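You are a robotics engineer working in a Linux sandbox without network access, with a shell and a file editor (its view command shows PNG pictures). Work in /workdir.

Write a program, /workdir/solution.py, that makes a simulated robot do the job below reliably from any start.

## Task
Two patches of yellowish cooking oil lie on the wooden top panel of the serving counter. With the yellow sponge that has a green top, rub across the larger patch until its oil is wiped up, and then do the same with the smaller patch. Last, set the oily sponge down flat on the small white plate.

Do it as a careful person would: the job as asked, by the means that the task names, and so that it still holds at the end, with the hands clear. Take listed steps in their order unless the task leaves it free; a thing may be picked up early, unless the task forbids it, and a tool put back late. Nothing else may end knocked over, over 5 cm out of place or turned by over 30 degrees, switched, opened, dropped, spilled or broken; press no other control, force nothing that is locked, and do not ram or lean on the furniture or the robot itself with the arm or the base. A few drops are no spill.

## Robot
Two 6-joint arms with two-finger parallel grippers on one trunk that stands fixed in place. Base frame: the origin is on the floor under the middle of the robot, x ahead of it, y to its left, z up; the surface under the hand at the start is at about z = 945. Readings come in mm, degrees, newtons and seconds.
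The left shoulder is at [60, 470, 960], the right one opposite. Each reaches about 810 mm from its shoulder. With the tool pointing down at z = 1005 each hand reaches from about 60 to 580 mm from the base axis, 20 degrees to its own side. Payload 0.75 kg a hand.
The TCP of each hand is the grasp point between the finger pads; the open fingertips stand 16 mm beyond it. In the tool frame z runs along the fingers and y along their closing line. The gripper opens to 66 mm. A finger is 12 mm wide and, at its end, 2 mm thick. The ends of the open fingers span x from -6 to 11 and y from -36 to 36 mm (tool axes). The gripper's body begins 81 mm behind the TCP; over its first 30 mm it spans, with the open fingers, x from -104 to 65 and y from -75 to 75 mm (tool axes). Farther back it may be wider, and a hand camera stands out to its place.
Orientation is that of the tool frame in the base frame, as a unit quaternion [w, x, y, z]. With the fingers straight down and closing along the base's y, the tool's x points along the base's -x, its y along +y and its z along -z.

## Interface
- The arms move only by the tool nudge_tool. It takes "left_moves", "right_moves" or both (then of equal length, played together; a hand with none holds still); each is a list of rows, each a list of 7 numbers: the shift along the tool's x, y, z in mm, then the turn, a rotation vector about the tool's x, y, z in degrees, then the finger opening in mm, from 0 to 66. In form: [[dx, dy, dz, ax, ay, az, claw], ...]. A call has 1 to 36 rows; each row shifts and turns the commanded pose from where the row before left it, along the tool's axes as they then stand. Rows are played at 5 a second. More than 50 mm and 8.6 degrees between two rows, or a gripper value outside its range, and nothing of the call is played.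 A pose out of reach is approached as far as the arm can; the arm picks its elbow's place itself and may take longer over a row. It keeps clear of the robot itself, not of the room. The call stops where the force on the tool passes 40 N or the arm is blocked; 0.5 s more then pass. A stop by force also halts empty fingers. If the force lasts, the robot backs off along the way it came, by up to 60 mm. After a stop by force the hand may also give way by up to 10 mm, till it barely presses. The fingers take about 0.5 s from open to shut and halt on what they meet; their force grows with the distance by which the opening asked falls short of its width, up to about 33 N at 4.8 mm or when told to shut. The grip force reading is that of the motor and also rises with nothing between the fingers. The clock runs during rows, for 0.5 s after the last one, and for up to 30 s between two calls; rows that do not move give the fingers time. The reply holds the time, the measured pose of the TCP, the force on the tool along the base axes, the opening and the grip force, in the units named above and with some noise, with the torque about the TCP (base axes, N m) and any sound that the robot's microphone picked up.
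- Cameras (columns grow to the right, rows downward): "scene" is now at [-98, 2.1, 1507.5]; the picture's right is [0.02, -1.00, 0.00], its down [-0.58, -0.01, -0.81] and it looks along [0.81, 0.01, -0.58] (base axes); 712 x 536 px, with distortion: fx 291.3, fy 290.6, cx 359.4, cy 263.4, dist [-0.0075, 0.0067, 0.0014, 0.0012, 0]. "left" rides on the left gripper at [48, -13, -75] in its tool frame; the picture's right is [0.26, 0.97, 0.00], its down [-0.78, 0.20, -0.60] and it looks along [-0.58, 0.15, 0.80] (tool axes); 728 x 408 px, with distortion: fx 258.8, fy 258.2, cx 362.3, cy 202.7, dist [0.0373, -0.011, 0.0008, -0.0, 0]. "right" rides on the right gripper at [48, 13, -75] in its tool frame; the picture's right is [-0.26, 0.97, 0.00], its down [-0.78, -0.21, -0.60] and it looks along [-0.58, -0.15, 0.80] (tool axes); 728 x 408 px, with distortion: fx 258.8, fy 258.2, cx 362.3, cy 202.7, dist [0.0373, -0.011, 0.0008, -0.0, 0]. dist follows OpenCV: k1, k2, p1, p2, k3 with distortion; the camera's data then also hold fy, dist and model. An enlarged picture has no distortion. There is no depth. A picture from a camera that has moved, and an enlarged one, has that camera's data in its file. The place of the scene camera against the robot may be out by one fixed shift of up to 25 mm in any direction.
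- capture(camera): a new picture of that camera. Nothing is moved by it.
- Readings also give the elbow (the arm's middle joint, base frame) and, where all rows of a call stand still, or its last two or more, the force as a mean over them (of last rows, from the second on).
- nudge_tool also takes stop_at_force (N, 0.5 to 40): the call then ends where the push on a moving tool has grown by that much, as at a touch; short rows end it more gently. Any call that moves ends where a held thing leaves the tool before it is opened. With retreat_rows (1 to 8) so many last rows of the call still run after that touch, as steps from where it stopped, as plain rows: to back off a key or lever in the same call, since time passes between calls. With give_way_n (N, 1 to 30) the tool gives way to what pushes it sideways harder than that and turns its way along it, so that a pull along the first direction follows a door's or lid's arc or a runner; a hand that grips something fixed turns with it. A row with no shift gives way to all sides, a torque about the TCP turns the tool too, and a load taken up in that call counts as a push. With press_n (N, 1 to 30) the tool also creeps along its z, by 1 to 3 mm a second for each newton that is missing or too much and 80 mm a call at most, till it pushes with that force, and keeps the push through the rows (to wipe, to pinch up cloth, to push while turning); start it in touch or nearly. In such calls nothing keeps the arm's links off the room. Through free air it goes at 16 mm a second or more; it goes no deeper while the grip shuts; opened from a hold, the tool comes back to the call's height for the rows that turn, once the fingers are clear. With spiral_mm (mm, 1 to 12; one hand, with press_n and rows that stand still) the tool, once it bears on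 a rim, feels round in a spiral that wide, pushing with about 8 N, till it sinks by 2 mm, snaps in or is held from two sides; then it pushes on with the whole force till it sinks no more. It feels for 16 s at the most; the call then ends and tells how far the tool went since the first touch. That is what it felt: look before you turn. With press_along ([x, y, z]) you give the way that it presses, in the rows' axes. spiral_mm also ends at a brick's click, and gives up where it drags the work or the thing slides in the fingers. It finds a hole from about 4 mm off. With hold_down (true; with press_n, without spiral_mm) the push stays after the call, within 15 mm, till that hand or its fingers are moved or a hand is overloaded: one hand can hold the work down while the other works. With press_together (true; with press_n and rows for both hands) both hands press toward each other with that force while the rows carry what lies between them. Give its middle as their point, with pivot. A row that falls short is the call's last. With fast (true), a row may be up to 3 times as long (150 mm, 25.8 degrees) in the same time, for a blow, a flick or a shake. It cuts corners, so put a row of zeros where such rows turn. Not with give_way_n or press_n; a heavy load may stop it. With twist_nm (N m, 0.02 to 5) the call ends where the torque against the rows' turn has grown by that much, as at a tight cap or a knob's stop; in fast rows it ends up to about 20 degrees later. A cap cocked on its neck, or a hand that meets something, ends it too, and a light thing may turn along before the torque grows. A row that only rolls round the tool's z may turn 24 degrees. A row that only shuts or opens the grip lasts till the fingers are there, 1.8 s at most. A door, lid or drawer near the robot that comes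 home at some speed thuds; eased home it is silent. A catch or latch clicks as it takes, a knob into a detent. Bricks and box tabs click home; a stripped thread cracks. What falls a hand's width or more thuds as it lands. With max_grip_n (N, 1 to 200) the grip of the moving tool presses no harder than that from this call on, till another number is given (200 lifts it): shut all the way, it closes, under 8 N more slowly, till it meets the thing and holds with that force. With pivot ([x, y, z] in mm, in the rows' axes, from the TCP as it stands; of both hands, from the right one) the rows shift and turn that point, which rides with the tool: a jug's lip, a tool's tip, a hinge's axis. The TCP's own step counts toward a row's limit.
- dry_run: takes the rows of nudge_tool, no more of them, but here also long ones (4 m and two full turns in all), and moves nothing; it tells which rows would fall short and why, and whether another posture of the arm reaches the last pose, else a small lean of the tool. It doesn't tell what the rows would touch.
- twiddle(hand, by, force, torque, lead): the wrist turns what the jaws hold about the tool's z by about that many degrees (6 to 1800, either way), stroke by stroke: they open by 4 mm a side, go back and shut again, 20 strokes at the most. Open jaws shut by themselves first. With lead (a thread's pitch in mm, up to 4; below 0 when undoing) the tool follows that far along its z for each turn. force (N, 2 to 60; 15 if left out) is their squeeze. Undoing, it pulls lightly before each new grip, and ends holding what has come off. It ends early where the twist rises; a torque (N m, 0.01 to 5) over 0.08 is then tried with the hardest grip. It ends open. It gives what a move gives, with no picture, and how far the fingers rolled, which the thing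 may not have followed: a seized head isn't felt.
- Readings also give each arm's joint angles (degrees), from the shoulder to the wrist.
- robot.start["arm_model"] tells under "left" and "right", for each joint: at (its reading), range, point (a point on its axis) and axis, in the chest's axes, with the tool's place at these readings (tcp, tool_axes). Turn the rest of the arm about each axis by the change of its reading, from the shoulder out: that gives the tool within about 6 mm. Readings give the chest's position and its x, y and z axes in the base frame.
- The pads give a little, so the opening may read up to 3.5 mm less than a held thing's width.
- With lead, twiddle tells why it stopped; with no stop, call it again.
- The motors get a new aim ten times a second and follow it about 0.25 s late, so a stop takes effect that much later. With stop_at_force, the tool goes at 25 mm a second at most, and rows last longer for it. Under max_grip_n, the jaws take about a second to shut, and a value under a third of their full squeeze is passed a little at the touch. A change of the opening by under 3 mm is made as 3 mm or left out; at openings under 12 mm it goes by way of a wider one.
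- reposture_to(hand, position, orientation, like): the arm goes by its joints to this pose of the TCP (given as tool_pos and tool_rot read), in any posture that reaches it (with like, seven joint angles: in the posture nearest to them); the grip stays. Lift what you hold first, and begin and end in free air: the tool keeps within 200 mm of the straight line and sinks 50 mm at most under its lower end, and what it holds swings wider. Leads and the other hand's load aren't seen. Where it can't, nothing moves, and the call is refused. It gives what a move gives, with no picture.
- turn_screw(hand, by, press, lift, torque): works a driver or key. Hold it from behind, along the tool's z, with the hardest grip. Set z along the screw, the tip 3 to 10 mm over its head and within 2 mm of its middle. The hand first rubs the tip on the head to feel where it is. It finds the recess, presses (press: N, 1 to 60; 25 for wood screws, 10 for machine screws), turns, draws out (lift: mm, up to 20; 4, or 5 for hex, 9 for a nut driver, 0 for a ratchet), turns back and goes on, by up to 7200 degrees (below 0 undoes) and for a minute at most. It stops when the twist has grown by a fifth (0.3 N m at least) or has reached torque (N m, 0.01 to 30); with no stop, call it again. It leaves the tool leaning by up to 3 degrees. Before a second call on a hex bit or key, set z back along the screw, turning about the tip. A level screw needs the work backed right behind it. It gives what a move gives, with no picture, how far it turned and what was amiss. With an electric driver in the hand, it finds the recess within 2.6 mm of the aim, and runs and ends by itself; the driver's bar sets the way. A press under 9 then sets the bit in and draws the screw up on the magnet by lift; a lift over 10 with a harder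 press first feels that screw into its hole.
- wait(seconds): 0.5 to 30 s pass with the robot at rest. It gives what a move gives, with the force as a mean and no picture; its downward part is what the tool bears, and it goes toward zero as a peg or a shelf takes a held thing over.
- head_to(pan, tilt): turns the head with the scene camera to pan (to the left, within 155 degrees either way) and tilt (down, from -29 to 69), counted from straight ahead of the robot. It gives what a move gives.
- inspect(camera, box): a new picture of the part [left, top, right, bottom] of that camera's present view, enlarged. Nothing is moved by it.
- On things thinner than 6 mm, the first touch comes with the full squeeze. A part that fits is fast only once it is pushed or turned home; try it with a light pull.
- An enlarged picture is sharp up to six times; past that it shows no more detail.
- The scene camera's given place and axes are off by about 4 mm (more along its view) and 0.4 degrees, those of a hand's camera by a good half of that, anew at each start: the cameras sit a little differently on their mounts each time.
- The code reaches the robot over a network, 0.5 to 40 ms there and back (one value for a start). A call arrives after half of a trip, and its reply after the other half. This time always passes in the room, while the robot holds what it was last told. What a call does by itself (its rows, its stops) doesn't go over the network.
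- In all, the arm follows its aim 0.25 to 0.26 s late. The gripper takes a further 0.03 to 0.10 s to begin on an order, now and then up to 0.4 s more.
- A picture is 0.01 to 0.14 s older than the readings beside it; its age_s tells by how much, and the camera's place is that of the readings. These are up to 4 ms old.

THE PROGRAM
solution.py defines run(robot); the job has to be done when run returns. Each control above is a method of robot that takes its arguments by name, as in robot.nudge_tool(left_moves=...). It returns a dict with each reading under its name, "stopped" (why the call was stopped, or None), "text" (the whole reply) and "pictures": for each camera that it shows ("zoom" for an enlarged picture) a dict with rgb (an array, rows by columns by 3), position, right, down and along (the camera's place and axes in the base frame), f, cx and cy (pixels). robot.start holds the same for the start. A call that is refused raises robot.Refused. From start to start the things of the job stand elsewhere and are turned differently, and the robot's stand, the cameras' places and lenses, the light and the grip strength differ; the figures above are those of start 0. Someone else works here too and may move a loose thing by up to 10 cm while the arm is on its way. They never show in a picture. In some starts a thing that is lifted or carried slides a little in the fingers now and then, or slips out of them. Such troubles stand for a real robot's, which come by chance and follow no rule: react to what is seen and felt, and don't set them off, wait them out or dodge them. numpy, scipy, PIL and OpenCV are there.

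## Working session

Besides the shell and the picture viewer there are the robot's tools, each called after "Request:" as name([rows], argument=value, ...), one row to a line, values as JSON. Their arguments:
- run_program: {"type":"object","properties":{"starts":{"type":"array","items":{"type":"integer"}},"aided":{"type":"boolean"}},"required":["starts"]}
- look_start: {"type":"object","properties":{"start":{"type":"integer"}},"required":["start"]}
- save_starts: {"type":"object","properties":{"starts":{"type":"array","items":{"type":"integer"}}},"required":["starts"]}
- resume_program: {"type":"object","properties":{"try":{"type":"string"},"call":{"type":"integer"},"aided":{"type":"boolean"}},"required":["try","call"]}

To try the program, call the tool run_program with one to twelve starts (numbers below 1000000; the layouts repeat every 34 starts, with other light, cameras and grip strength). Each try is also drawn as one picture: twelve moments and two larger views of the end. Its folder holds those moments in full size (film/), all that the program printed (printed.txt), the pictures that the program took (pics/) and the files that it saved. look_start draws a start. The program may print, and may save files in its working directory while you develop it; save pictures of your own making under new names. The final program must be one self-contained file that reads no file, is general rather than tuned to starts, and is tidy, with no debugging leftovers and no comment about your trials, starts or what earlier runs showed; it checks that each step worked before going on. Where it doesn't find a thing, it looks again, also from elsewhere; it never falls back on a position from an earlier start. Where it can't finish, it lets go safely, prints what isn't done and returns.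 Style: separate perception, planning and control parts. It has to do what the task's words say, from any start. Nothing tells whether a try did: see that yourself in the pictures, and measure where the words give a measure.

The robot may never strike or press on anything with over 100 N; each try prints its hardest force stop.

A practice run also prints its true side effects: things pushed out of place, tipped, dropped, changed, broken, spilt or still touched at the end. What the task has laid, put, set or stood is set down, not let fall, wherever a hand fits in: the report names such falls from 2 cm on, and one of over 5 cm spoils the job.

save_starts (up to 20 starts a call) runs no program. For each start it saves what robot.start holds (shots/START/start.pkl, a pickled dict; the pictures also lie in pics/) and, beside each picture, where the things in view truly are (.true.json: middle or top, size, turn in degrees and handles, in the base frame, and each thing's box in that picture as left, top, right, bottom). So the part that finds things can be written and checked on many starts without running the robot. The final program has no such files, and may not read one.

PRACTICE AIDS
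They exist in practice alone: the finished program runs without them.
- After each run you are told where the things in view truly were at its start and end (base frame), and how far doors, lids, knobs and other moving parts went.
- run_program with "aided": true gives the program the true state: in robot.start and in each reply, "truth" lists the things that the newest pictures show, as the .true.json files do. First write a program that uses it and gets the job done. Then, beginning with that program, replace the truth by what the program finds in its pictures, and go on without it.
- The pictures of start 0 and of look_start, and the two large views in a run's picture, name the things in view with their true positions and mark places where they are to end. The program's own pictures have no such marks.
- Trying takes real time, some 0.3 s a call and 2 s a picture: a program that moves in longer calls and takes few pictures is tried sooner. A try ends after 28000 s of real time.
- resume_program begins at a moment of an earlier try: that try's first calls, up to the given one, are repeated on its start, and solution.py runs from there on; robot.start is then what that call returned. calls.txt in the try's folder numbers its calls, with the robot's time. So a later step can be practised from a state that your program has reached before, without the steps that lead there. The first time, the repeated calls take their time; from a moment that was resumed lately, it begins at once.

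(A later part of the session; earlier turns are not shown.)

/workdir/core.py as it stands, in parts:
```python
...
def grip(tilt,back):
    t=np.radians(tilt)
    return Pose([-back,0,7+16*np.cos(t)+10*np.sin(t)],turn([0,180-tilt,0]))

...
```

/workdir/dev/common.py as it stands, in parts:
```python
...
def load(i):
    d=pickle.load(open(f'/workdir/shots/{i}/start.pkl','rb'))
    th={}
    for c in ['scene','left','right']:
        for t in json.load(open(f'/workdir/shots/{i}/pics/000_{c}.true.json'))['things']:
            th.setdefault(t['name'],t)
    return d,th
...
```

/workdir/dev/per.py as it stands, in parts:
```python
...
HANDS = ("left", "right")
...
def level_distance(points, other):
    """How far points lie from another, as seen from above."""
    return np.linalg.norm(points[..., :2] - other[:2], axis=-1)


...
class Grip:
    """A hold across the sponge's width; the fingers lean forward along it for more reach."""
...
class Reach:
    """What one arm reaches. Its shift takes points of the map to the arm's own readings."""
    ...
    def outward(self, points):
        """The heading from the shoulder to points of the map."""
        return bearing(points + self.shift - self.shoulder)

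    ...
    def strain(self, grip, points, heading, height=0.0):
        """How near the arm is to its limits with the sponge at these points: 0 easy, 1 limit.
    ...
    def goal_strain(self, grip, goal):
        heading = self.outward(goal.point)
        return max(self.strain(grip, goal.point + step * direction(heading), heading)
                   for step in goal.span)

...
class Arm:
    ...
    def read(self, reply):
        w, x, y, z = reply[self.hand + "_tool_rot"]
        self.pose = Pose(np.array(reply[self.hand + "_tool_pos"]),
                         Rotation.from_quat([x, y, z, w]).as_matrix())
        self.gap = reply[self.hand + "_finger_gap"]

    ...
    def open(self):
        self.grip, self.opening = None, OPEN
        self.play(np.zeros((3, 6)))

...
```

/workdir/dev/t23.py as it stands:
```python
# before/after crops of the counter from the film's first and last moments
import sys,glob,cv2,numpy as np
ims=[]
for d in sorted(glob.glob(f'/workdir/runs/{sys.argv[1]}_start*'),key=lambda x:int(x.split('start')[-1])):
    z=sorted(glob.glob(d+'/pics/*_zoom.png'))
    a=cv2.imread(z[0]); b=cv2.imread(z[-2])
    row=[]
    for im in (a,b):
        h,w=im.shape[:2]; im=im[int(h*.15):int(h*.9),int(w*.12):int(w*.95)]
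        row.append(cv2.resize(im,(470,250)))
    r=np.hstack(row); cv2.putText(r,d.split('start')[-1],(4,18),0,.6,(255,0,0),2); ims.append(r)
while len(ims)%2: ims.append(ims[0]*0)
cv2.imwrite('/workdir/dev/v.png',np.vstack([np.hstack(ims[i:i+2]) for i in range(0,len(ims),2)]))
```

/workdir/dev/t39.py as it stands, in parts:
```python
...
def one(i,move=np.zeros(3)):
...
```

Request:
run_program(starts=[442024,476025,510026,544027,578028,612029,646030,680031,714032,748033])

```text
start 442024: the program ran to its end; ended at 218 s after 155 calls; force stops 0; side effects: none; picture: runs/037_start442024/film.png
truly, at the start (base frame, mm): sponge middle [356.0, 208.0, 961.0]; small tea plate middle [489.0, -66.0, 955.0], turned 10.0 degrees; nail brush middle [500.0, -300.0, 962.0], turned -90.0 degrees
truly, at the end (base frame, mm): sponge middle [488.0, -64.0, 967.0]; small tea plate middle [489.0, -66.0, 955.0], turned 10.0 degrees; nail brush middle [500.0, -300.0, 962.0], turned -90.0 degrees
done: wipe up the larger patch
done: wipe up the smaller patch
done: set the sponge down on the plate

start 476025: the program ran to its end; ended at 287 s after 246 calls; force stops 0; side effects: none; picture: runs/037_start476025/film.png
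truly, at the start (base frame, mm): sponge middle [413.0, 93.0, 961.0]; small tea plate middle [565.0, -38.0, 955.0], turned -92.0 degrees; nail brush middle [500.0, -450.0, 962.0], turned -90.0 degrees
truly, at the end (base frame, mm): sponge middle [563.0, -40.0, 967.0]; small tea plate middle [565.0, -38.0, 955.0], turned -92.0 degrees; nail brush middle [500.0, -450.0, 962.0], turned -90.0 degrees
done: wipe up the larger patch
done: wipe up the smaller patch
done: set the sponge down on the plate

start 510026: the program ran to its end; ended at 238 s after 174 calls; force stops 0; side effects: none; picture: runs/037_start510026/film.png
truly, at the start (base frame, mm): sponge middle [504.0, 268.0, 961.0]; small tea plate middle [701.0, 130.0, 955.0], turned 162.0 degrees; nail brush middle [650.0, -250.0, 962.0], turned -90.0 degrees
truly, at the end (base frame, mm): sponge middle [698.0, 130.0, 967.0]; small tea plate middle [701.0, 130.0, 955.0], turned 162.0 degrees
done: wipe up the larger patch
done: wipe up the smaller patch
done: set the sponge down on the plate

start 544027: the program ran to its end; ended at 251 s after 211 calls; force stops 0; side effects: none; picture: runs/037_start544027/film.png
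truly, at the start (base frame, mm): sponge middle [415.0, 59.0, 961.0]; small tea plate middle [610.0, -248.0, 955.0], turned 158.0 degrees; nail brush middle [550.0, -500.0, 962.0], turned -90.0 degrees
truly, at the end (base frame, mm): sponge middle [613.0, -252.0, 967.0]; small tea plate middle [610.0, -248.0, 955.0], turned 158.0 degrees; nail brush middle [550.0, -500.0, 962.0], turned -90.0 degrees
done: wipe up the larger patch
done: wipe up the smaller patch
done: set the sponge down on the plate

start 578028: the program ran to its end; ended at 194 s after 140 calls; force stops 0; side effects: none; picture: runs/037_start578028/film.png
truly, at the start (base frame, mm): sponge middle [328.0, 217.0, 961.0]; small tea plate middle [533.0, 28.0, 955.0], turned 124.0 degrees; nail brush middle [500.0, -300.0, 962.0], turned -90.0 degrees
truly, at the end (base frame, mm): sponge middle [529.0, 29.0, 967.0]; small tea plate middle [533.0, 28.0, 955.0], turned 124.0 degrees; nail brush middle [500.0, -300.0, 962.0], turned -90.0 degrees
done: wipe up the larger patch
done: wipe up the smaller patch
done: set the sponge down on the plate

start 612029: the program ran to its end; ended at 282 s after 241 calls; force stops 0; side effects: none; picture: runs/037_start612029/film.png
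truly, at the start (base frame, mm): sponge middle [364.0, -6.0, 961.0]; small tea plate middle [561.0, -34.0, 955.0], turned -23.0 degrees; nail brush middle [550.0, -450.0, 962.0], turned -90.0 degrees
truly, at the end (base frame, mm): sponge middle [563.0, -31.0, 967.0]; small tea plate middle [561.0, -34.0, 955.0], turned -23.0 degrees; nail brush middle [550.0, -450.0, 962.0], turned -90.0 degrees
done: wipe up the larger patch
done: wipe up the smaller patch
done: set the sponge down on the plate

start 646030: the program ran to its end; ended at 271 s after 220 calls; force stops 0; side effects: none; picture: runs/037_start646030/film.png
truly, at the start (base frame, mm): sponge middle [380.0, 30.0, 961.0]; small tea plate middle [530.0, -169.0, 955.0], turned 152.0 degrees; nail brush middle [500.0, -400.0, 962.0], turned -90.0 degrees
truly, at the end (base frame, mm): sponge middle [528.0, -174.0, 967.0]; small tea plate middle [530.0, -169.0, 955.0], turned 152.0 degrees; nail brush middle [500.0, -400.0, 962.0], turned -90.0 degrees
done: wipe up the larger patch
done: wipe up the smaller patch
done: set the sponge down on the plate

start 680031: the program ran to its end; ended at 208 s after 152 calls; force stops 0; side effects: none; picture: runs/037_start680031/film.png
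truly, at the start (base frame, mm): sponge middle [429.0, 269.0, 961.0]; small tea plate middle [585.0, 22.0, 955.0], turned -143.0 degrees; nail brush middle [500.0, -200.0, 962.0], turned -90.0 degrees
truly, at the end (base frame, mm): sponge middle [586.0, 22.0, 967.0]; small tea plate middle [585.0, 22.0, 955.0], turned -143.0 degrees; nail brush middle [500.0, -200.0, 962.0], turned -90.0 degrees
done: wipe up the larger patch
done: wipe up the smaller patch
done: set the sponge down on the plate

start 714032: the program ran to its end; ended at 232 s after 161 calls; force stops 0; side effects: none; picture: runs/037_start714032/film.png
truly, at the start (base frame, mm): sponge middle [503.0, 188.0, 961.0]; small tea plate middle [714.0, 130.0, 955.0], turned -125.0 degrees; nail brush middle [650.0, -250.0, 962.0], turned -90.0 degrees
truly, at the end (base frame, mm): sponge middle [715.0, 127.0, 967.0]; small tea plate middle [714.0, 130.0, 955.0], turned -124.0 degrees
done: wipe up the larger patch
done: wipe up the smaller patch
done: set the sponge down on the plate

start 748033: the program ran to its end; ended at 205 s after 153 calls; force stops 0; side effects: none; picture: runs/037_start748033/film.png
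truly, at the start (base frame, mm): sponge middle [379.0, 91.0, 961.0]; small tea plate middle [608.0, -189.0, 955.0], turned -174.0 degrees; nail brush middle [550.0, -400.0, 962.0], turned -90.0 degrees
truly, at the end (base frame, mm): sponge middle [608.0, -186.0, 967.0]; small tea plate middle [608.0, -189.0, 955.0], turned -174.0 degrees; nail brush middle [550.0, -400.0, 962.0], turned -90.0 degrees
done: wipe up the larger patch
done: wipe up the smaller patch
done: set the sponge down on the plate
```

```bash
cd /workdir/dev; python3 t23.py 036; cp v.png v036.png; python3 t23.py 037; cp v.png v037.png; cd ..; tail -75 runs/036_start136015/calls.txt | cut -c1-330
```

```text
112 177.3 s nudge_tool
113 179.1 s nudge_tool
114 179.1 s inspect
115 179.1 s inspect
116 180.1 s nudge_tool
117 181.7 s nudge_tool
118 181.7 s inspect
119 183.2 s nudge_tool
120 184.4 s nudge_tool
121 186.9 s nudge_tool
122 189.4 s nudge_tool
123 191.9 s nudge_tool
124 191.9 s inspect
125 192.0 s inspect
126 193.8 s nudge_tool
127 194.7 s nudge_tool
128 195.7 s nudge_tool
129 195.7 s inspect
130 196.8 s nudge_tool
131 198.3 s nudge_tool
132 199.2 s nudge_tool
133 200.1 s nudge_tool
134 201.0 s nudge_tool
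135 201.9 s nudge_tool
136 203.2 s nudge_tool
137 204.1 s nudge_tool
138 204.1 s inspect
139 205.1 s nudge_tool
140 206.6 s nudge_tool
141 207.5 s nudge_tool
142 207.5 s inspect
143 209.0 s nudge_tool
144 209.9 s nudge_tool
145 210.8 s nudge_tool
146 210.8 s inspect
147 212.0 s nudge_tool
148 213.1 s nudge_tool
149 214.2 s nudge_tool
150 214.2 s inspect
151 215.8 s nudge_tool
152 217.5 s nudge_tool
153 220.1 s nudge_tool
154 222.6 s nudge_tool
155 225.1 s nudge_tool
156 227.6 s nudge_tool
157 227.7 s inspect
158 227.7 s inspect
159 228.7 s nudge_tool
160 229.6 s nudge_tool
161 230.5 s nudge_tool
162 231.4 s nudge_tool
163 232.8 s nudge_tool
164 232.8 s capture
165 233.7 s nudge_tool
166 234.7 s nudge_tool
167 235.6 s nudge_tool
168 236.5 s nudge_tool
169 237.4 s nudge_tool
170 238.3 s nudge_tool
171 239.3 s nudge_tool
172 239.3 s capture
173 240.3 s nudge_tool
174 241.3 s nudge_tool
175 241.3 s capture
176 242.3 s nudge_tool
177 243.2 s nudge_tool
178 243.2 s capture
179 244.2 s nudge_tool
180 245.2 s nudge_tool
181 245.2 s capture
182 246.8 s nudge_tool
183 251.5 s nudge_tool
184 251.5 s inspect
185 251.5 s inspect
186 251.6 s inspect
```

View /workdir/dev/v036.png

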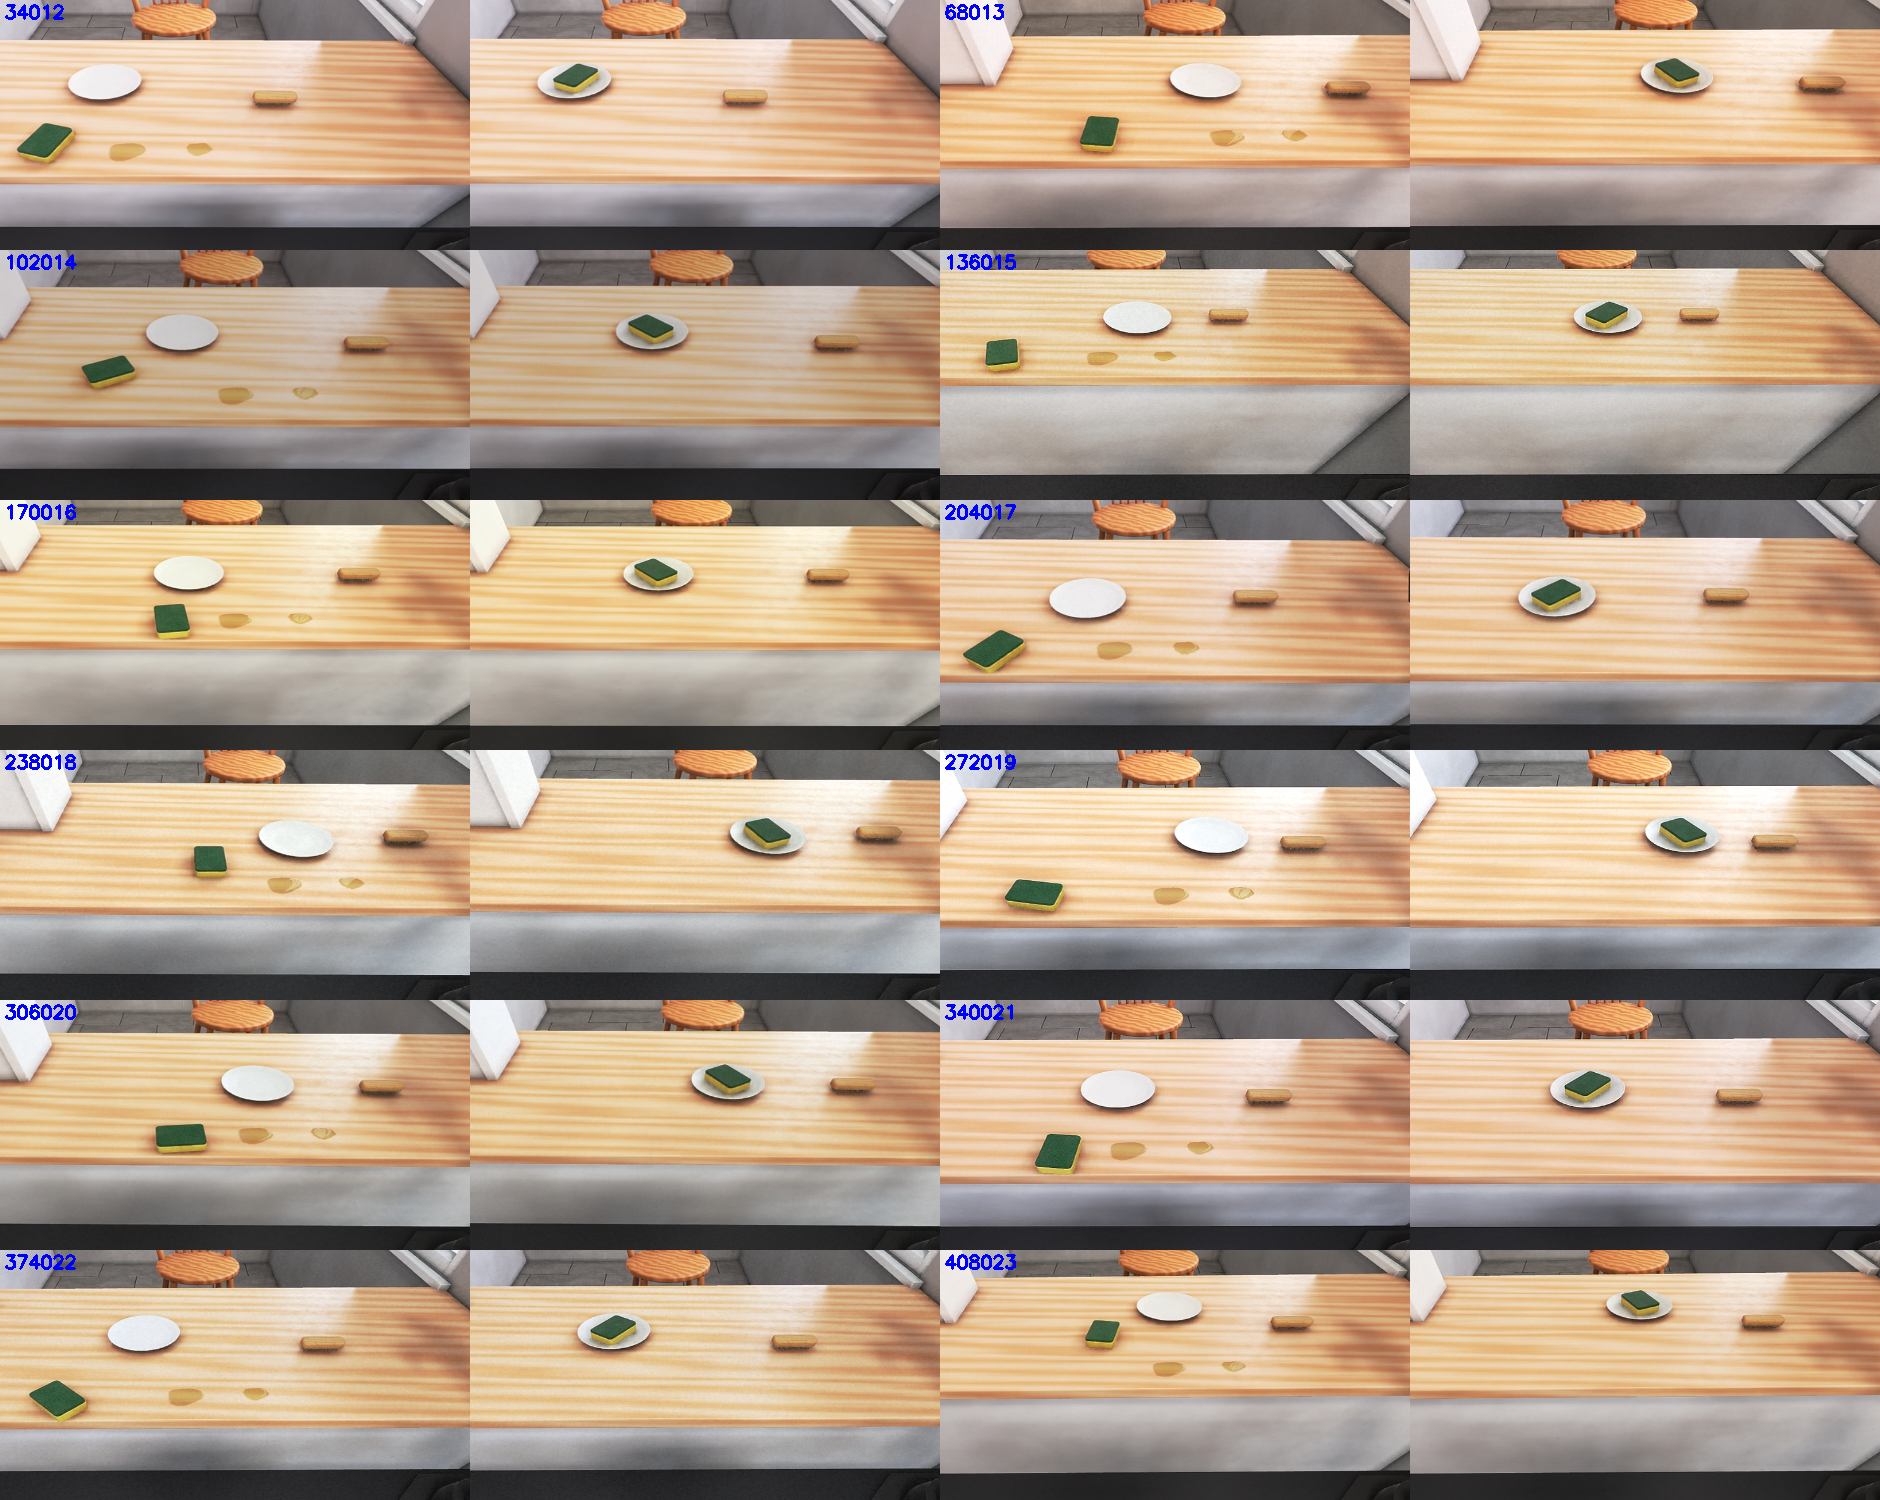

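View /workdir/dev/v037.png

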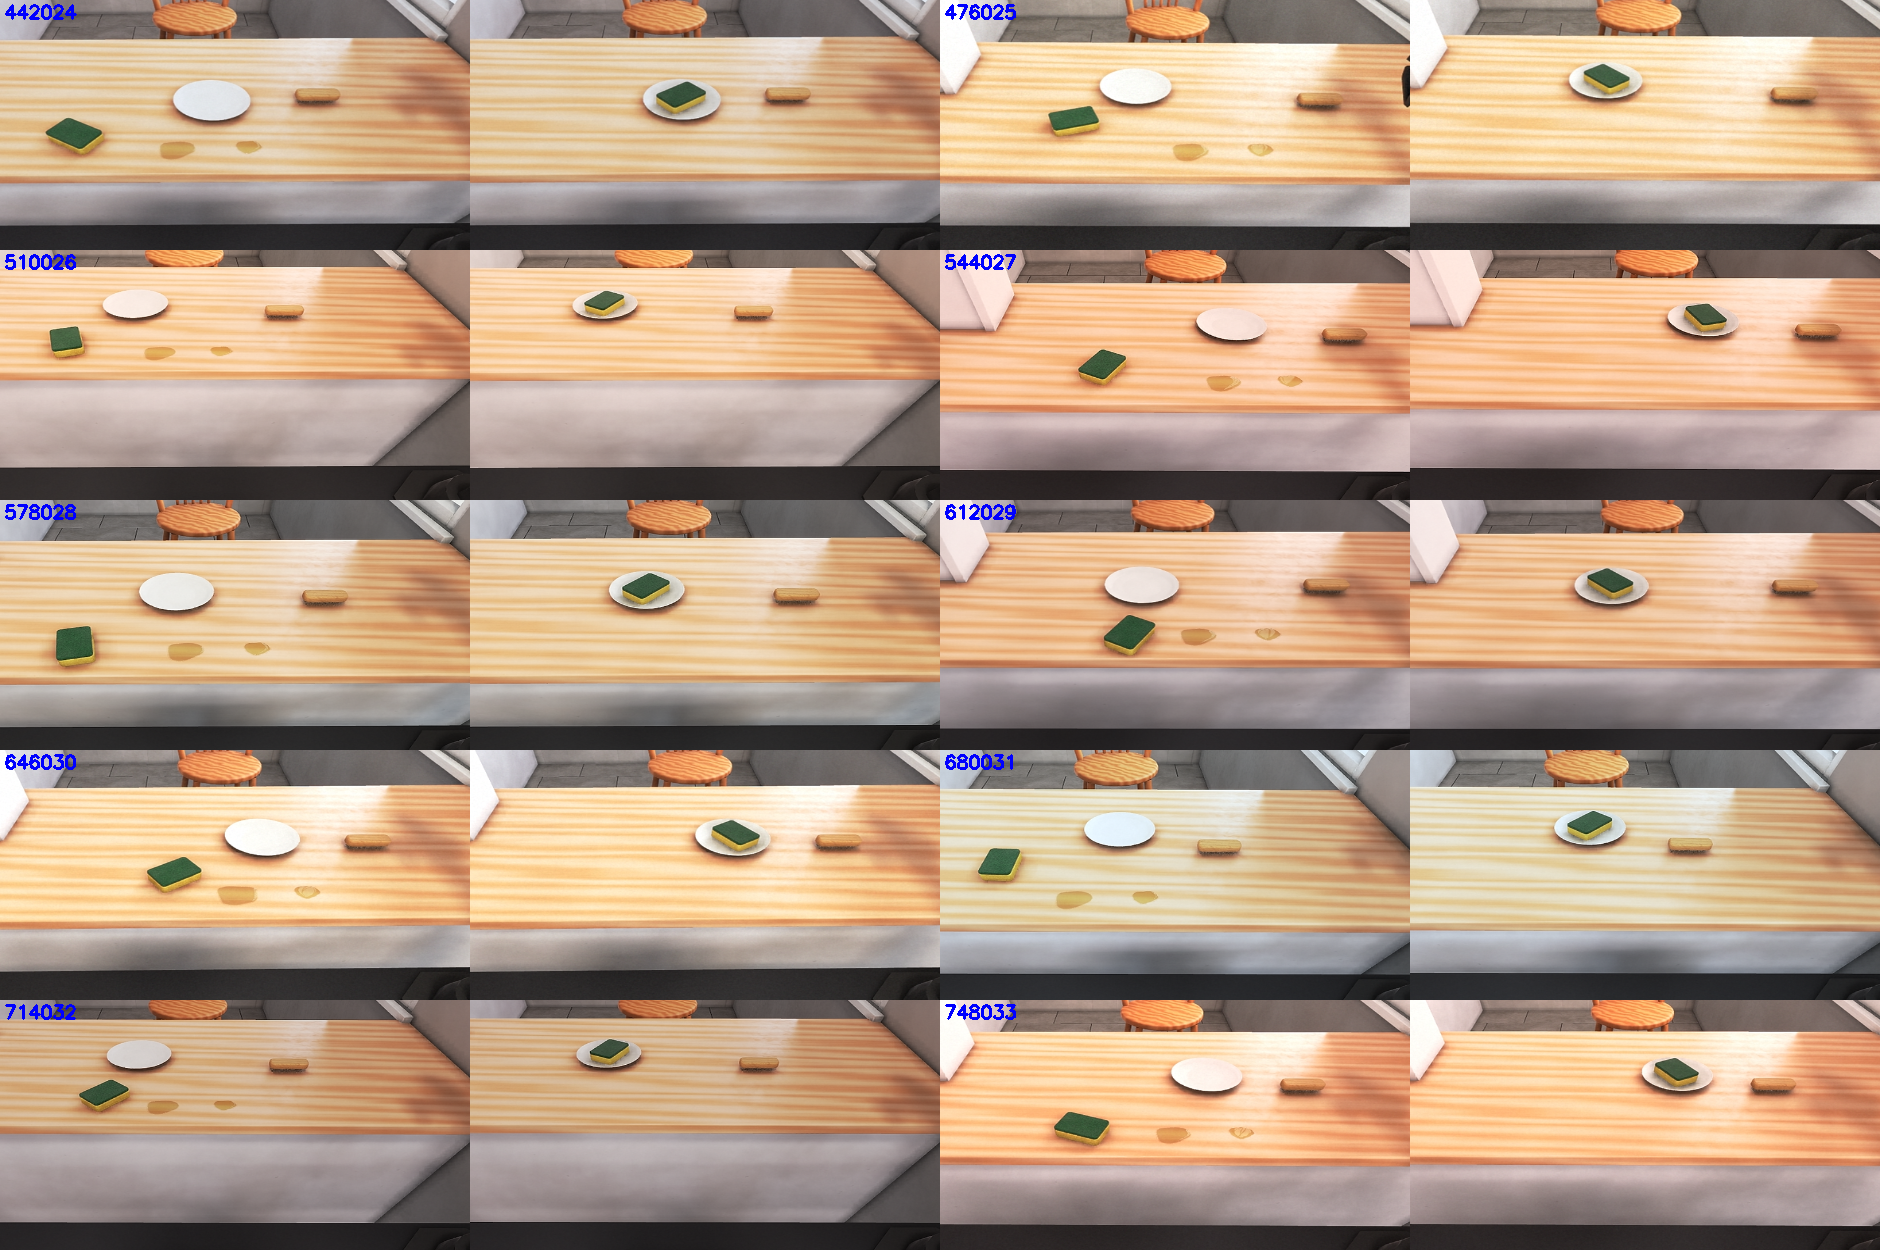

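```bash
cd /workdir/dev; cat t39.py; cat > t41.py <<'EOF'
import pickle, numpy as np, per
from per import *
L=pickle.load(open('layouts.pkl','rb'))
for n in range(34):
    st=pickle.load(open(f'/workdir/shots/{n}/start.pkl','rb'))
    R={h:Reach(st['arm_model'][h],np.array(st['chest position'])) for h in HANDS}
    p=np.r_[L[n]['plate'][:2],951.]
    s={h:[round(float(R[h].strain(Grip(h,t),p,R[h].outward(p))),2) for t in (30.,38.,45.,50.)] for h in HANDS}
    if min(min(v) for v in s.values())>0.3: print(n,{h:round(float(level_distance(p,R[h].shoulder))) for h in HANDS},s)
EOF
python3 t41.py; grep -h "DBG lean" -A3 ../runs/03[1-3]*/printed.txt | grep carried | awk '{print $(NF-1), $0}' | sort -n | head -14 | cut -c1-130
```

```text
from t1 import *
import per,pickle,sys
lay=pickle.load(open('layouts.pkl','rb'))
np.set_printoptions(precision=0,suppress=True,linewidth=200)
def one(i,move=np.zeros(3)):
    d,th=load(i); L=lay[i]; z=np.array([1,1,0]); Z=945*UP
    reaches={h:Reach(d['arm_model'][h],np.array(d['chest position'])) for h in HANDS}
    big,small,pl=(L[k]*z+Z for k in('big','small','plate'))
    X,Y=np.meshgrid(np.arange(180,860,8.),np.arange(-520,420,8.),indexing='ij'); P=np.c_[X.ravel(),Y.ravel(),np.full(X.size,945.)]
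    f0=FreeCounter(P,P[:,0]-(big[0]-105)).without(np.array(th['nail brush']['centre']),50); free=f0.without(pl,85).without(big,45).without(small,35)
    goals=[Goal(big,(-16,16)),Goal(small,(-16,16)),Goal(pl+6*UP,(-30,))]
    sp=Pose.level(L['sponge']*z+Z+move,L['yaw']); k=plan_pick(reaches,sp,goals,free,.9,None)
    if k is None: return 'NONE'
    g,h=k.grip,k.heading
    txt=f'{g.hand[0]}{g.tilt:.0f} a{wrapped(h-reaches[g.hand].outward(sp.position)):.0f} s{reaches[g.hand].pick_strain(g,sp.position,h):.2f}'
    if k.for_relay:
        c,p,hh=plan_relay(reaches,g,sp.position,goals,free); sp=Pose.level(p,hh)
        txt+=f' -> lay a{wrapped(hh-reaches[g.hand].outward(p)):.0f} s{reaches[g.hand].pick_strain(g,p,hh):.2f}'
        k=plan_pick(reaches,sp,goals,free,1.9,None); g,h=k.grip,k.heading
        txt+=f' {g.hand[0]}{g.tilt:.0f} s{reaches[g.hand].pick_strain(g,sp.position,h):.2f} {"AGAIN" if k.for_relay else ""}'
    r=reaches[g.hand]
    return txt+' '+' '.join('%.2f'%r.goal_strain(g,x) for x in goals)
if __name__=='__main__':
  new=[one(i) for i in range(34)]
  per.Grip.cost=property(lambda g:g.tilt/200)
  for i in range(34):
    o=one(i); print(i,'%-66s'%new[i],'| same' if o==new[i] else '| '+o)
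0 {'left': 710, 'right': 639} {'left': [1.67, 1.27, 0.95, 0.73], 'right': [0.77, 0.38, 0.42, 0.66]}
2 {'left': 649, 'right': 733} {'left': [0.89, 0.5, 0.38, 0.63], 'right': [1.96, 1.57, 1.24, 1.02]}
5 {'left': 690, 'right': 722} {'left': [1.4, 1.01, 0.68, 0.46], 'right': [1.81, 1.42, 1.09, 0.87]}
6 {'left': 721, 'right': 700} {'left': [1.8, 1.41, 1.09, 0.86], 'right': [1.54, 1.14, 0.82, 0.59]}
7 {'left': 709, 'right': 729} {'left': [1.65, 1.25, 0.93, 0.7], 'right': [1.91, 1.52, 1.19, 0.97]}
11 {'left': 881, 'right': 698} {'left': [3.86, 3.47, 3.15, 2.94], 'right': [1.51, 1.11, 0.78, 0.56]}
14 {'left': 673, 'right': 694} {'left': [1.2, 0.8, 0.47, 0.54], 'right': [1.46, 1.07, 0.74, 0.51]}
15 {'left': 764, 'right': 736} {'left': [2.35, 1.97, 1.64, 1.42], 'right': [1.99, 1.6, 1.27, 1.05]}
16 {'left': 723, 'right': 730} {'left': [1.83, 1.44, 1.11, 0.89], 'right': [1.92, 1.52, 1.2, 0.98]}
21 {'left': 650, 'right': 694} {'left': [0.91, 0.52, 0.38, 0.63], 'right': [1.46, 1.06, 0.74, 0.51]}
23 {'left': 868, 'right': 734} {'left': [3.69, 3.3, 2.98, 2.77], 'right': [1.97, 1.58, 1.25, 1.03]}
25 {'left': 716, 'right': 665} {'left': [1.74, 1.35, 1.02, 0.8], 'right': [1.09, 0.69, 0.36, 0.57]}
26 {'left': 726, 'right': 878} {'left': [1.86, 1.47, 1.14, 0.92], 'right': [3.82, 3.43, 3.12, 2.9]}
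28 {'left': 647, 'right': 687} {'left': [0.87, 0.48, 0.39, 0.64], 'right': [1.37, 0.98, 0.65, 0.47]}
29 {'left': 711, 'right': 664} {'left': [1.67, 1.28, 0.95, 0.73], 'right': [1.08, 0.69, 0.36, 0.57]}
31 {'left': 690, 'right': 720} {'left': [1.41, 1.02, 0.69, 0.47], 'right': [1.78, 1.39, 1.07, 0.85]}
32 {'left': 737, 'right': 888} {'left': [2.01, 1.62, 1.29, 1.07], 'right': [3.94, 3.56, 3.24, 3.03]}
31.2 DBG 184.9 carried [ 623.7  -21.7 1032.4] F [-26.8, 23.0, -7.3] gap 37.2 el 31.2 []
36.9 DBG 406.1 carried [ 590.5    2.8 1050. ] F [-22.6, -21.5, -7.8] gap 31.4 el 36.9 []
40.9 DBG 212.8 carried [ 560.4  -61.8 1037.2] F [-22.0, 25.2, -6.8] gap 26.9 el 40.9 []
41.2 DBG 234.1 carried [ 584.7    7.9 1049.9] F [-21.4, -20.9, -7.8] gap 34.2 el 41.2 []
41.9 DBG 260.8 carried [ 677.5 -115.5 1053.1] F [-27.5, -15.7, -8.1] gap 34.7 el 41.9 []
43.0 DBG 187.2 carried [ 696.5  147.  1049.8] F [-24.1, 10.7, -6.6] gap 34.0 el 43.0 []
43.0 DBG 225.6 carried [ 612.1   -5.4 1056.5] F [-23.6, 21.4, -7.1] gap 26.9 el 43.0 []
44.9 DBG 212.5 carried [ 540.    10.9 1044. ] F [-19.0, 17.8, -8.1] gap 34.5 el 44.9 []
44.9 DBG 266.7 carried [ 582.2  -30.  1047.6] F [-22.5, -18.3, -7.8] gap 26.6 el 44.9 []
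45.9 DBG 355.4 carried [ 545.4   44.8 1048.7] F [-21.8, -22.1, -7.8] gap 35.5 el 45.9 []
46.4 DBG 344.5 carried [ 640.6  -58.4 1052.5] F [-21.3, -16.1, -5.9] gap 30.5 el 46.4 []
48.2 DBG 252.5 carried [ 5.4170e+02 -3.0000e-01  1.0502e+03] F [-17.8, -19.1, -8.1] gap 30.2 el 48.2 []
48.3 DBG 352.7 carried [ 682.2 -122.6 1055. ] F [-24.4, -15.5, -8.3] gap 30.5 el 48.3 []
49.1 DBG 311.6 carried [ 576.4  -28.1 1048.7] F [-20.0, -17.9, -6.8] gap 32.3 el 49.1 []
```

```bash
cd /workdir/dev; cat > t42.py <<'EOF'
from t39 import *
import t39
from multiprocessing import Pool
old=per.work_cost
def new(reach, grip, goals):
    strains = [reach.goal_strain(grip, goal) for goal in goals]
    if strains[0] > 1.0:
        return np.inf
    worst = max(strain for strain in strains if strain <= 1.0)
    return worst + 12.0*max(worst-0.78,0) + grip.cost + 3.0 * sum(strain > 1.0 for strain in strains)
init=Reach.__init__
def job(a):
    i,sh=a
    def ini(self,m,c):
        init(self,m,c); self.shift=np.array(sh,float)
    Reach.__init__=ini
    per.work_cost=old; o=one(i)
    per.work_cost=new; n=one(i)
    return i,sh,o,n
if __name__=='__main__':
  with Pool(4) as p:
    for i,sh,o,n in p.map(job,[(i,sh) for i in range(34) for sh in((0,0,0),(-10,0,0),(12,0,0))]):
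        if o!=n or max(map(float,o.split()[-3:]))>0.7: print(i,sh[0],'%-62s'%o,'| same' if o==n else '| '+n)
EOF
time python3 t42.py; python3 - <<'EOF'
import glob,re,numpy as np
out=[]
for f in glob.glob('/workdir/runs/03[1-4]*/printed.txt'):
    F=[(np.linalg.norm(eval(m[1])),float(m[2])) for m in re.finditer(r'F (\[[^\]]*\]) gap \S+ el (\S+)',open(f).read())]
    n=int(f.split('start')[1].split('/')[0]); out.append((round(max(F)[0]),max(F)[1],n,n%34))
print(sorted(out,reverse=True)[:20])
EOF
```

```text
0 0 l45 a49 s0.15 0.77 0.46 0.56                                   | same
0 -10 l38 a50 s0.06 0.46 0.65 0.81                                   | l45 a50 s0.14 0.78 0.48 0.48
0 12 l45 a48 s0.15 0.76 0.44 0.67                                   | same
1 -10 l30 a55 s0.14 -> lay a-56 s0.00 r30 s0.00  0.24 0.76 0.15      | same
2 0 l50 a-34 s0.32 0.86 0.97 0.73                                  | l30 a-34 s0.00 -> lay a-71 s0.24 r45 s0.35  0.74 0.84 0.86
2 -10 l50 a-33 s0.33 0.88 0.92 0.75                                  | same
2 12 l30 a-35 s0.00 -> lay a-71 s0.25 r45 s0.36  0.72 0.84 0.97     | l38 a-35 s0.00 0.28 1.59 0.24
4 0 l38 a9 s0.38 -> lay a-57 s0.08 r30 s0.00  0.24 0.91 0.06       | l38 a9 s0.38 -> lay a-33 s0.00 r10 s0.32  0.00 0.31 0.31
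4 -10 l38 a10 s0.31 -> lay a-57 s0.07 r30 s0.00  0.30 0.98 0.07      | l38 a10 s0.31 -> lay a-31 s0.00 r10 s0.18  0.00 0.38 0.20
4 12 l38 a8 s0.47 -> lay a-60 s0.12 r30 s0.00  0.24 0.82 0.03       | same
5 12 l38 a-38 s0.00 0.47 0.44 0.75                                  | same
6 0 r38 a-13 s0.45 0.54 0.72 0.76                                  | same
6 -10 r38 a-14 s0.41 0.55 0.78 0.67                                  | same
6 12 r45 a-12 s0.32 0.84 0.82 0.55                                  | same
7 0 l30 a45 s0.00 -> lay a-68 s0.21 r45 s0.35  0.76 0.85 0.81      | same
7 -10 l50 a45 s0.25 0.87 0.99 0.55                                   | l30 a45 s0.00 -> lay a-68 s0.21 r45 s0.35  0.77 0.85 0.71
7 12 l30 a44 s0.00 -> lay a-70 s0.23 r45 s0.35  0.75 0.85 0.92      | l45 a44 s0.09 0.60 1.33 0.66
8 0 r30 a27 s0.00 0.24 0.82 0.00                                   | same
8 -10 r30 a26 s0.00 0.24 0.89 0.00                                   | same
8 12 r30 a28 s0.00 0.24 0.73 0.00                                   | same
9 -10 r30 a-23 s0.01 0.24 0.71 0.01                                  | same
10 0 r30 a-56 s0.64 0.24 0.93 0.06                                  | r20 a-56 s0.94 0.00 0.64 0.00
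10 -10 r20 a-56 s0.88 0.00 0.71 0.00                                  | same
10 12 r30 a-55 s0.70 0.24 0.84 0.03                                  | same
11 0 r38 a-11 s0.41 0.47 0.55 0.73                                  | same
11 12 r45 a-10 s0.34 0.77 0.85 0.54                                  | same
14 12 l30 a-21 s0.06 -> lay a-62 s0.12 r38 s0.16  0.53 0.55 0.79     | same
15 0 l45 a38 s0.15 0.67 0.78 1.25                                   | same
15 -10 l50 a39 s0.32 0.92 0.61 0.94                                   | same
15 12 l45 a37 s0.14 0.65 0.88 1.37                                   | same
16 0 r45 a-48 s0.63 0.77 0.85 0.81                                  | same
16 -10 r45 a-49 s0.60 0.78 0.85 0.72                                  | same
16 12 r45 a-47 s0.68 0.75 0.84 0.93                                  | same
17 12 l38 a9 s0.75 0.45 0.72 0.29                                    | same
19 12 r45 a11 s0.72 0.83 0.84 0.70                                   | l30 a-52 s0.00 -> lay a-58 s0.05 r30 s0.19  0.19 0.27 0.03
21 0 l38 a48 s0.01 0.44 0.79 0.14                                   | l45 a48 s0.15 0.75 0.47 0.48
21 -10 l38 a49 s0.03 0.45 0.74 0.17                                   | same
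21 12 l45 a47 s0.15 0.74 0.53 0.45                                   | same
22 12 l38 a88 s0.64 0.45 0.72 0.22                                   | same
23 0 l45 a30 s0.48 -> lay a-49 s0.05 r45 s0.12  0.78 0.85 0.87      | same
23 -10 l50 a31 s0.22 -> lay a-50 s0.18 r45 s0.14  0.79 0.85 0.75      | same
23 12 l45 a30 s0.58 -> lay a-48 s0.05 r30 s0.73  0.11 0.23 1.72      | same
24 12 l38 a-82 s0.51 0.45 0.72 0.69                                  | same
25 0 l30 a-24 s0.00 -> lay a-56 s0.01 r30 s0.00  0.23 0.65 0.71     | same
25 -10 l30 a-23 s0.00 -> lay a-56 s0.00 r30 s0.00  0.24 0.72 0.62     | same
25 12 l30 a-25 s0.00 -> lay a-58 s0.10 r30 s0.02  0.23 0.57 0.83     | l30 a-25 s0.00 -> lay a-40 s0.00 r38 s0.00  0.55 0.79 0.43
26 0 l45 a41 s0.12 0.67 0.76 0.76                                   | same
26 12 l45 a41 s0.11 0.65 0.86 0.89                                   | l50 a41 s0.27 0.88 0.64 0.67
31 12 l38 a25 s0.21 0.54 0.34 0.75                                   | same
32 0 l45 a-10 s0.65 0.66 0.85 0.91                                  | l50 a-10 s0.82 0.89 0.63 0.68
32 -10 l45 a-9 s0.67 0.67 0.77 0.79                                   | same
32 12 l50 a-10 s0.79 0.87 0.72 0.82                                  | same
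[(36, 31.2, 219, 15), (35, 41.2, 313, 7), (34, 40.9, 321, 15), (33, 55.8, 230, 26), (33, 41.9, 227, 23), (32, 48.1, 325, 19), (32, 45.9, 308, 2), (32, 44.6, 211, 7), (31, 56.6, 306, 0), (31, 53.1, 322, 16), (31, 50.9, 317, 11), (31, 50.6, 311, 5), (30, 51.1, 332, 26), (30, 48.3, 329, 23), (30, 44.9, 320, 14), (29, 54.9, 323, 17), (28, 49.1, 312, 6), (28, 48.8, 236, 32), (27, 53.7, 328, 22), (27, 48.2, 218, 14)]
real	0m52.955s
user	1m42.252s
sys	0m0.576s
```

Request:
run_program(starts=[1715,1749,1783,1817,1851,1885,1919,1953,1987,2021,2055,2089])

```text
start 1715: the program ran to its end; ended at 295 s after 230 calls; force stops 0; side effects: none; picture: runs/038_start1715/film.png
truly, at the start (base frame, mm): sponge middle [469.0, 272.0, 961.0]; small tea plate middle [644.0, -23.0, 955.0], turned -88.0 degrees; nail brush middle [650.0, -250.0, 962.0], turned -90.0 degrees
truly, at the end (base frame, mm): sponge middle [645.0, -25.0, 967.0]; small tea plate middle [644.0, -23.0, 955.0], turned -88.0 degrees
done: wipe up the larger patch
done: wipe up the smaller patch
done: set the sponge down on the plate

start 1749: the program ran to its end; ended at 237 s after 174 calls; force stops 0; side effects: none; picture: runs/038_start1749/film.png
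truly, at the start (base frame, mm): sponge middle [469.0, 272.0, 961.0]; small tea plate middle [644.0, -23.0, 955.0], turned -88.0 degrees; nail brush middle [650.0, -250.0, 962.0], turned -90.0 degrees
truly, at the end (base frame, mm): sponge middle [638.0, -23.0, 967.0]; small tea plate middle [644.0, -23.0, 955.0], turned -88.0 degrees
done: wipe up the larger patch
done: wipe up the smaller patch
done: set the sponge down on the plate

start 1783: the program ran to its end; ended at 281 s after 236 calls; force stops 0; side effects: none; picture: runs/038_start1783/film.png
truly, at the start (base frame, mm): sponge middle [469.0, 272.0, 961.0]; small tea plate middle [644.0, -23.0, 955.0], turned -88.0 degrees; nail brush middle [650.0, -250.0, 962.0], turned -90.0 degrees
truly, at the end (base frame, mm): sponge middle [640.0, -13.0, 968.0]; small tea plate middle [644.0, -23.0, 955.0], turned -88.0 degrees
done: wipe up the larger patch
done: wipe up the smaller patch
done: set the sponge down on the plate

start 1817: the program ran to its end; ended at 214 s after 147 calls; force stops 0; side effects: none; picture: runs/038_start1817/film.png
truly, at the start (base frame, mm): sponge middle [469.0, 272.0, 961.0]; small tea plate middle [644.0, -23.0, 955.0], turned -88.0 degrees; nail brush middle [650.0, -250.0, 962.0], turned -90.0 degrees
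truly, at the end (base frame, mm): sponge middle [640.0, -23.0, 967.0]; small tea plate middle [644.0, -23.0, 955.0], turned -88.0 degrees
done: wipe up the larger patch
done: wipe up the smaller patch
done: set the sponge down on the plate

start 1851: the program ran to its end; ended at 292 s after 224 calls; force stops 0; side effects: none; picture: runs/038_start1851/film.png
truly, at the start (base frame, mm): sponge middle [469.0, 272.0, 961.0]; small tea plate middle [644.0, -23.0, 955.0], turned -88.0 degrees; nail brush middle [650.0, -250.0, 962.0], turned -90.0 degrees
truly, at the end (base frame, mm): sponge middle [642.0, -23.0, 967.0]; small tea plate middle [644.0, -23.0, 955.0], turned -88.0 degrees
done: wipe up the larger patch
done: wipe up the smaller patch
done: set the sponge down on the plate

start 1885: the program ran to its end; ended at 281 s after 213 calls; force stops 0; side effects: none; picture: runs/038_start1885/film.png
truly, at the start (base frame, mm): sponge middle [469.0, 272.0, 961.0]; small tea plate middle [644.0, -23.0, 955.0], turned -88.0 degrees; nail brush middle [650.0, -250.0, 962.0], turned -90.0 degrees
truly, at the end (base frame, mm): sponge middle [649.0, -20.0, 967.0]; small tea plate middle [644.0, -23.0, 955.0], turned -88.0 degrees
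done: wipe up the larger patch
done: wipe up the smaller patch
done: set the sponge down on the plate

start 1919: the program ran to its end; ended at 320 s after 257 calls; force stops 0; side effects: none; picture: runs/038_start1919/film.png
truly, at the start (base frame, mm): sponge middle [469.0, 272.0, 961.0]; small tea plate middle [644.0, -23.0, 955.0], turned -88.0 degrees; nail brush middle [650.0, -250.0, 962.0], turned -90.0 degrees
truly, at the end (base frame, mm): sponge middle [645.0, -20.0, 967.0]; small tea plate middle [644.0, -23.0, 955.0], turned -88.0 degrees
done: wipe up the larger patch
done: wipe up the smaller patch
done: set the sponge down on the plate

start 1953: the program ran to its end; ended at 246 s after 184 calls; force stops 0; side effects: none; picture: runs/038_start1953/film.png
truly, at the start (base frame, mm): sponge middle [469.0, 272.0, 961.0]; small tea plate middle [644.0, -23.0, 955.0], turned -88.0 degrees
truly, at the end (base frame, mm): sponge middle [635.0, -16.0, 968.0]; small tea plate middle [644.0, -23.0, 955.0], turned -88.0 degrees
done: wipe up the larger patch
done: wipe up the smaller patch
done: set the sponge down on the plate

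start 1987: the program ran to its end; ended at 281 s after 218 calls; force stops 0; side effects: none; picture: runs/038_start1987/film.png
truly, at the start (base frame, mm): sponge middle [469.0, 272.0, 961.0]; small tea plate middle [644.0, -23.0, 955.0], turned -88.0 degrees; nail brush middle [650.0, -250.0, 962.0], turned -90.0 degrees
truly, at the end (base frame, mm): sponge middle [647.0, -20.0, 967.0]; small tea plate middle [644.0, -23.0, 955.0], turned -88.0 degrees
done: wipe up the larger patch
done: wipe up the smaller patch
done: set the sponge down on the plate

start 2021: the program ran to its end; ended at 277 s after 212 calls; force stops 0; side effects: none; picture: runs/038_start2021/film.png
truly, at the start (base frame, mm): sponge middle [469.0, 272.0, 961.0]; small tea plate middle [644.0, -23.0, 955.0], turned -88.0 degrees; nail brush middle [650.0, -250.0, 962.0], turned -90.0 degrees
truly, at the end (base frame, mm): sponge middle [649.0, -20.0, 967.0]; small tea plate middle [644.0, -23.0, 955.0], turned -88.0 degrees
done: wipe up the larger patch
done: wipe up the smaller patch
done: set the sponge down on the plate

start 2055: the program ran to its end; ended at 208 s after 144 calls; force stops 0; side effects: none; picture: runs/038_start2055/film.png
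truly, at the start (base frame, mm): sponge middle [469.0, 272.0, 961.0]; small tea plate middle [644.0, -23.0, 955.0], turned -88.0 degrees; nail brush middle [650.0, -250.0, 962.0], turned -90.0 degrees
truly, at the end (base frame, mm): sponge middle [638.0, -18.0, 967.0]; small tea plate middle [644.0, -23.0, 955.0], turned -88.0 degrees
done: wipe up the larger patch
done: wipe up the smaller patch
done: set the sponge down on the plate

start 2089: the program ran to its end; ended at 209 s after 143 calls; force stops 0; side effects: none; picture: runs/038_start2089/film.png
truly, at the start (base frame, mm): sponge middle [469.0, 272.0, 961.0]; small tea plate middle [644.0, -23.0, 955.0], turned -88.0 degrees; nail brush middle [650.0, -250.0, 962.0], turned -90.0 degrees
truly, at the end (base frame, mm): sponge middle [638.0, -28.0, 967.0]; small tea plate middle [644.0, -23.0, 955.0], turned -88.0 degrees
done: wipe up the larger patch
done: wipe up the smaller patch
done: set the sponge down on the plate
```

```bash
cd /workdir/dev; python3 t23.py 038
```

```text
(no output)
```

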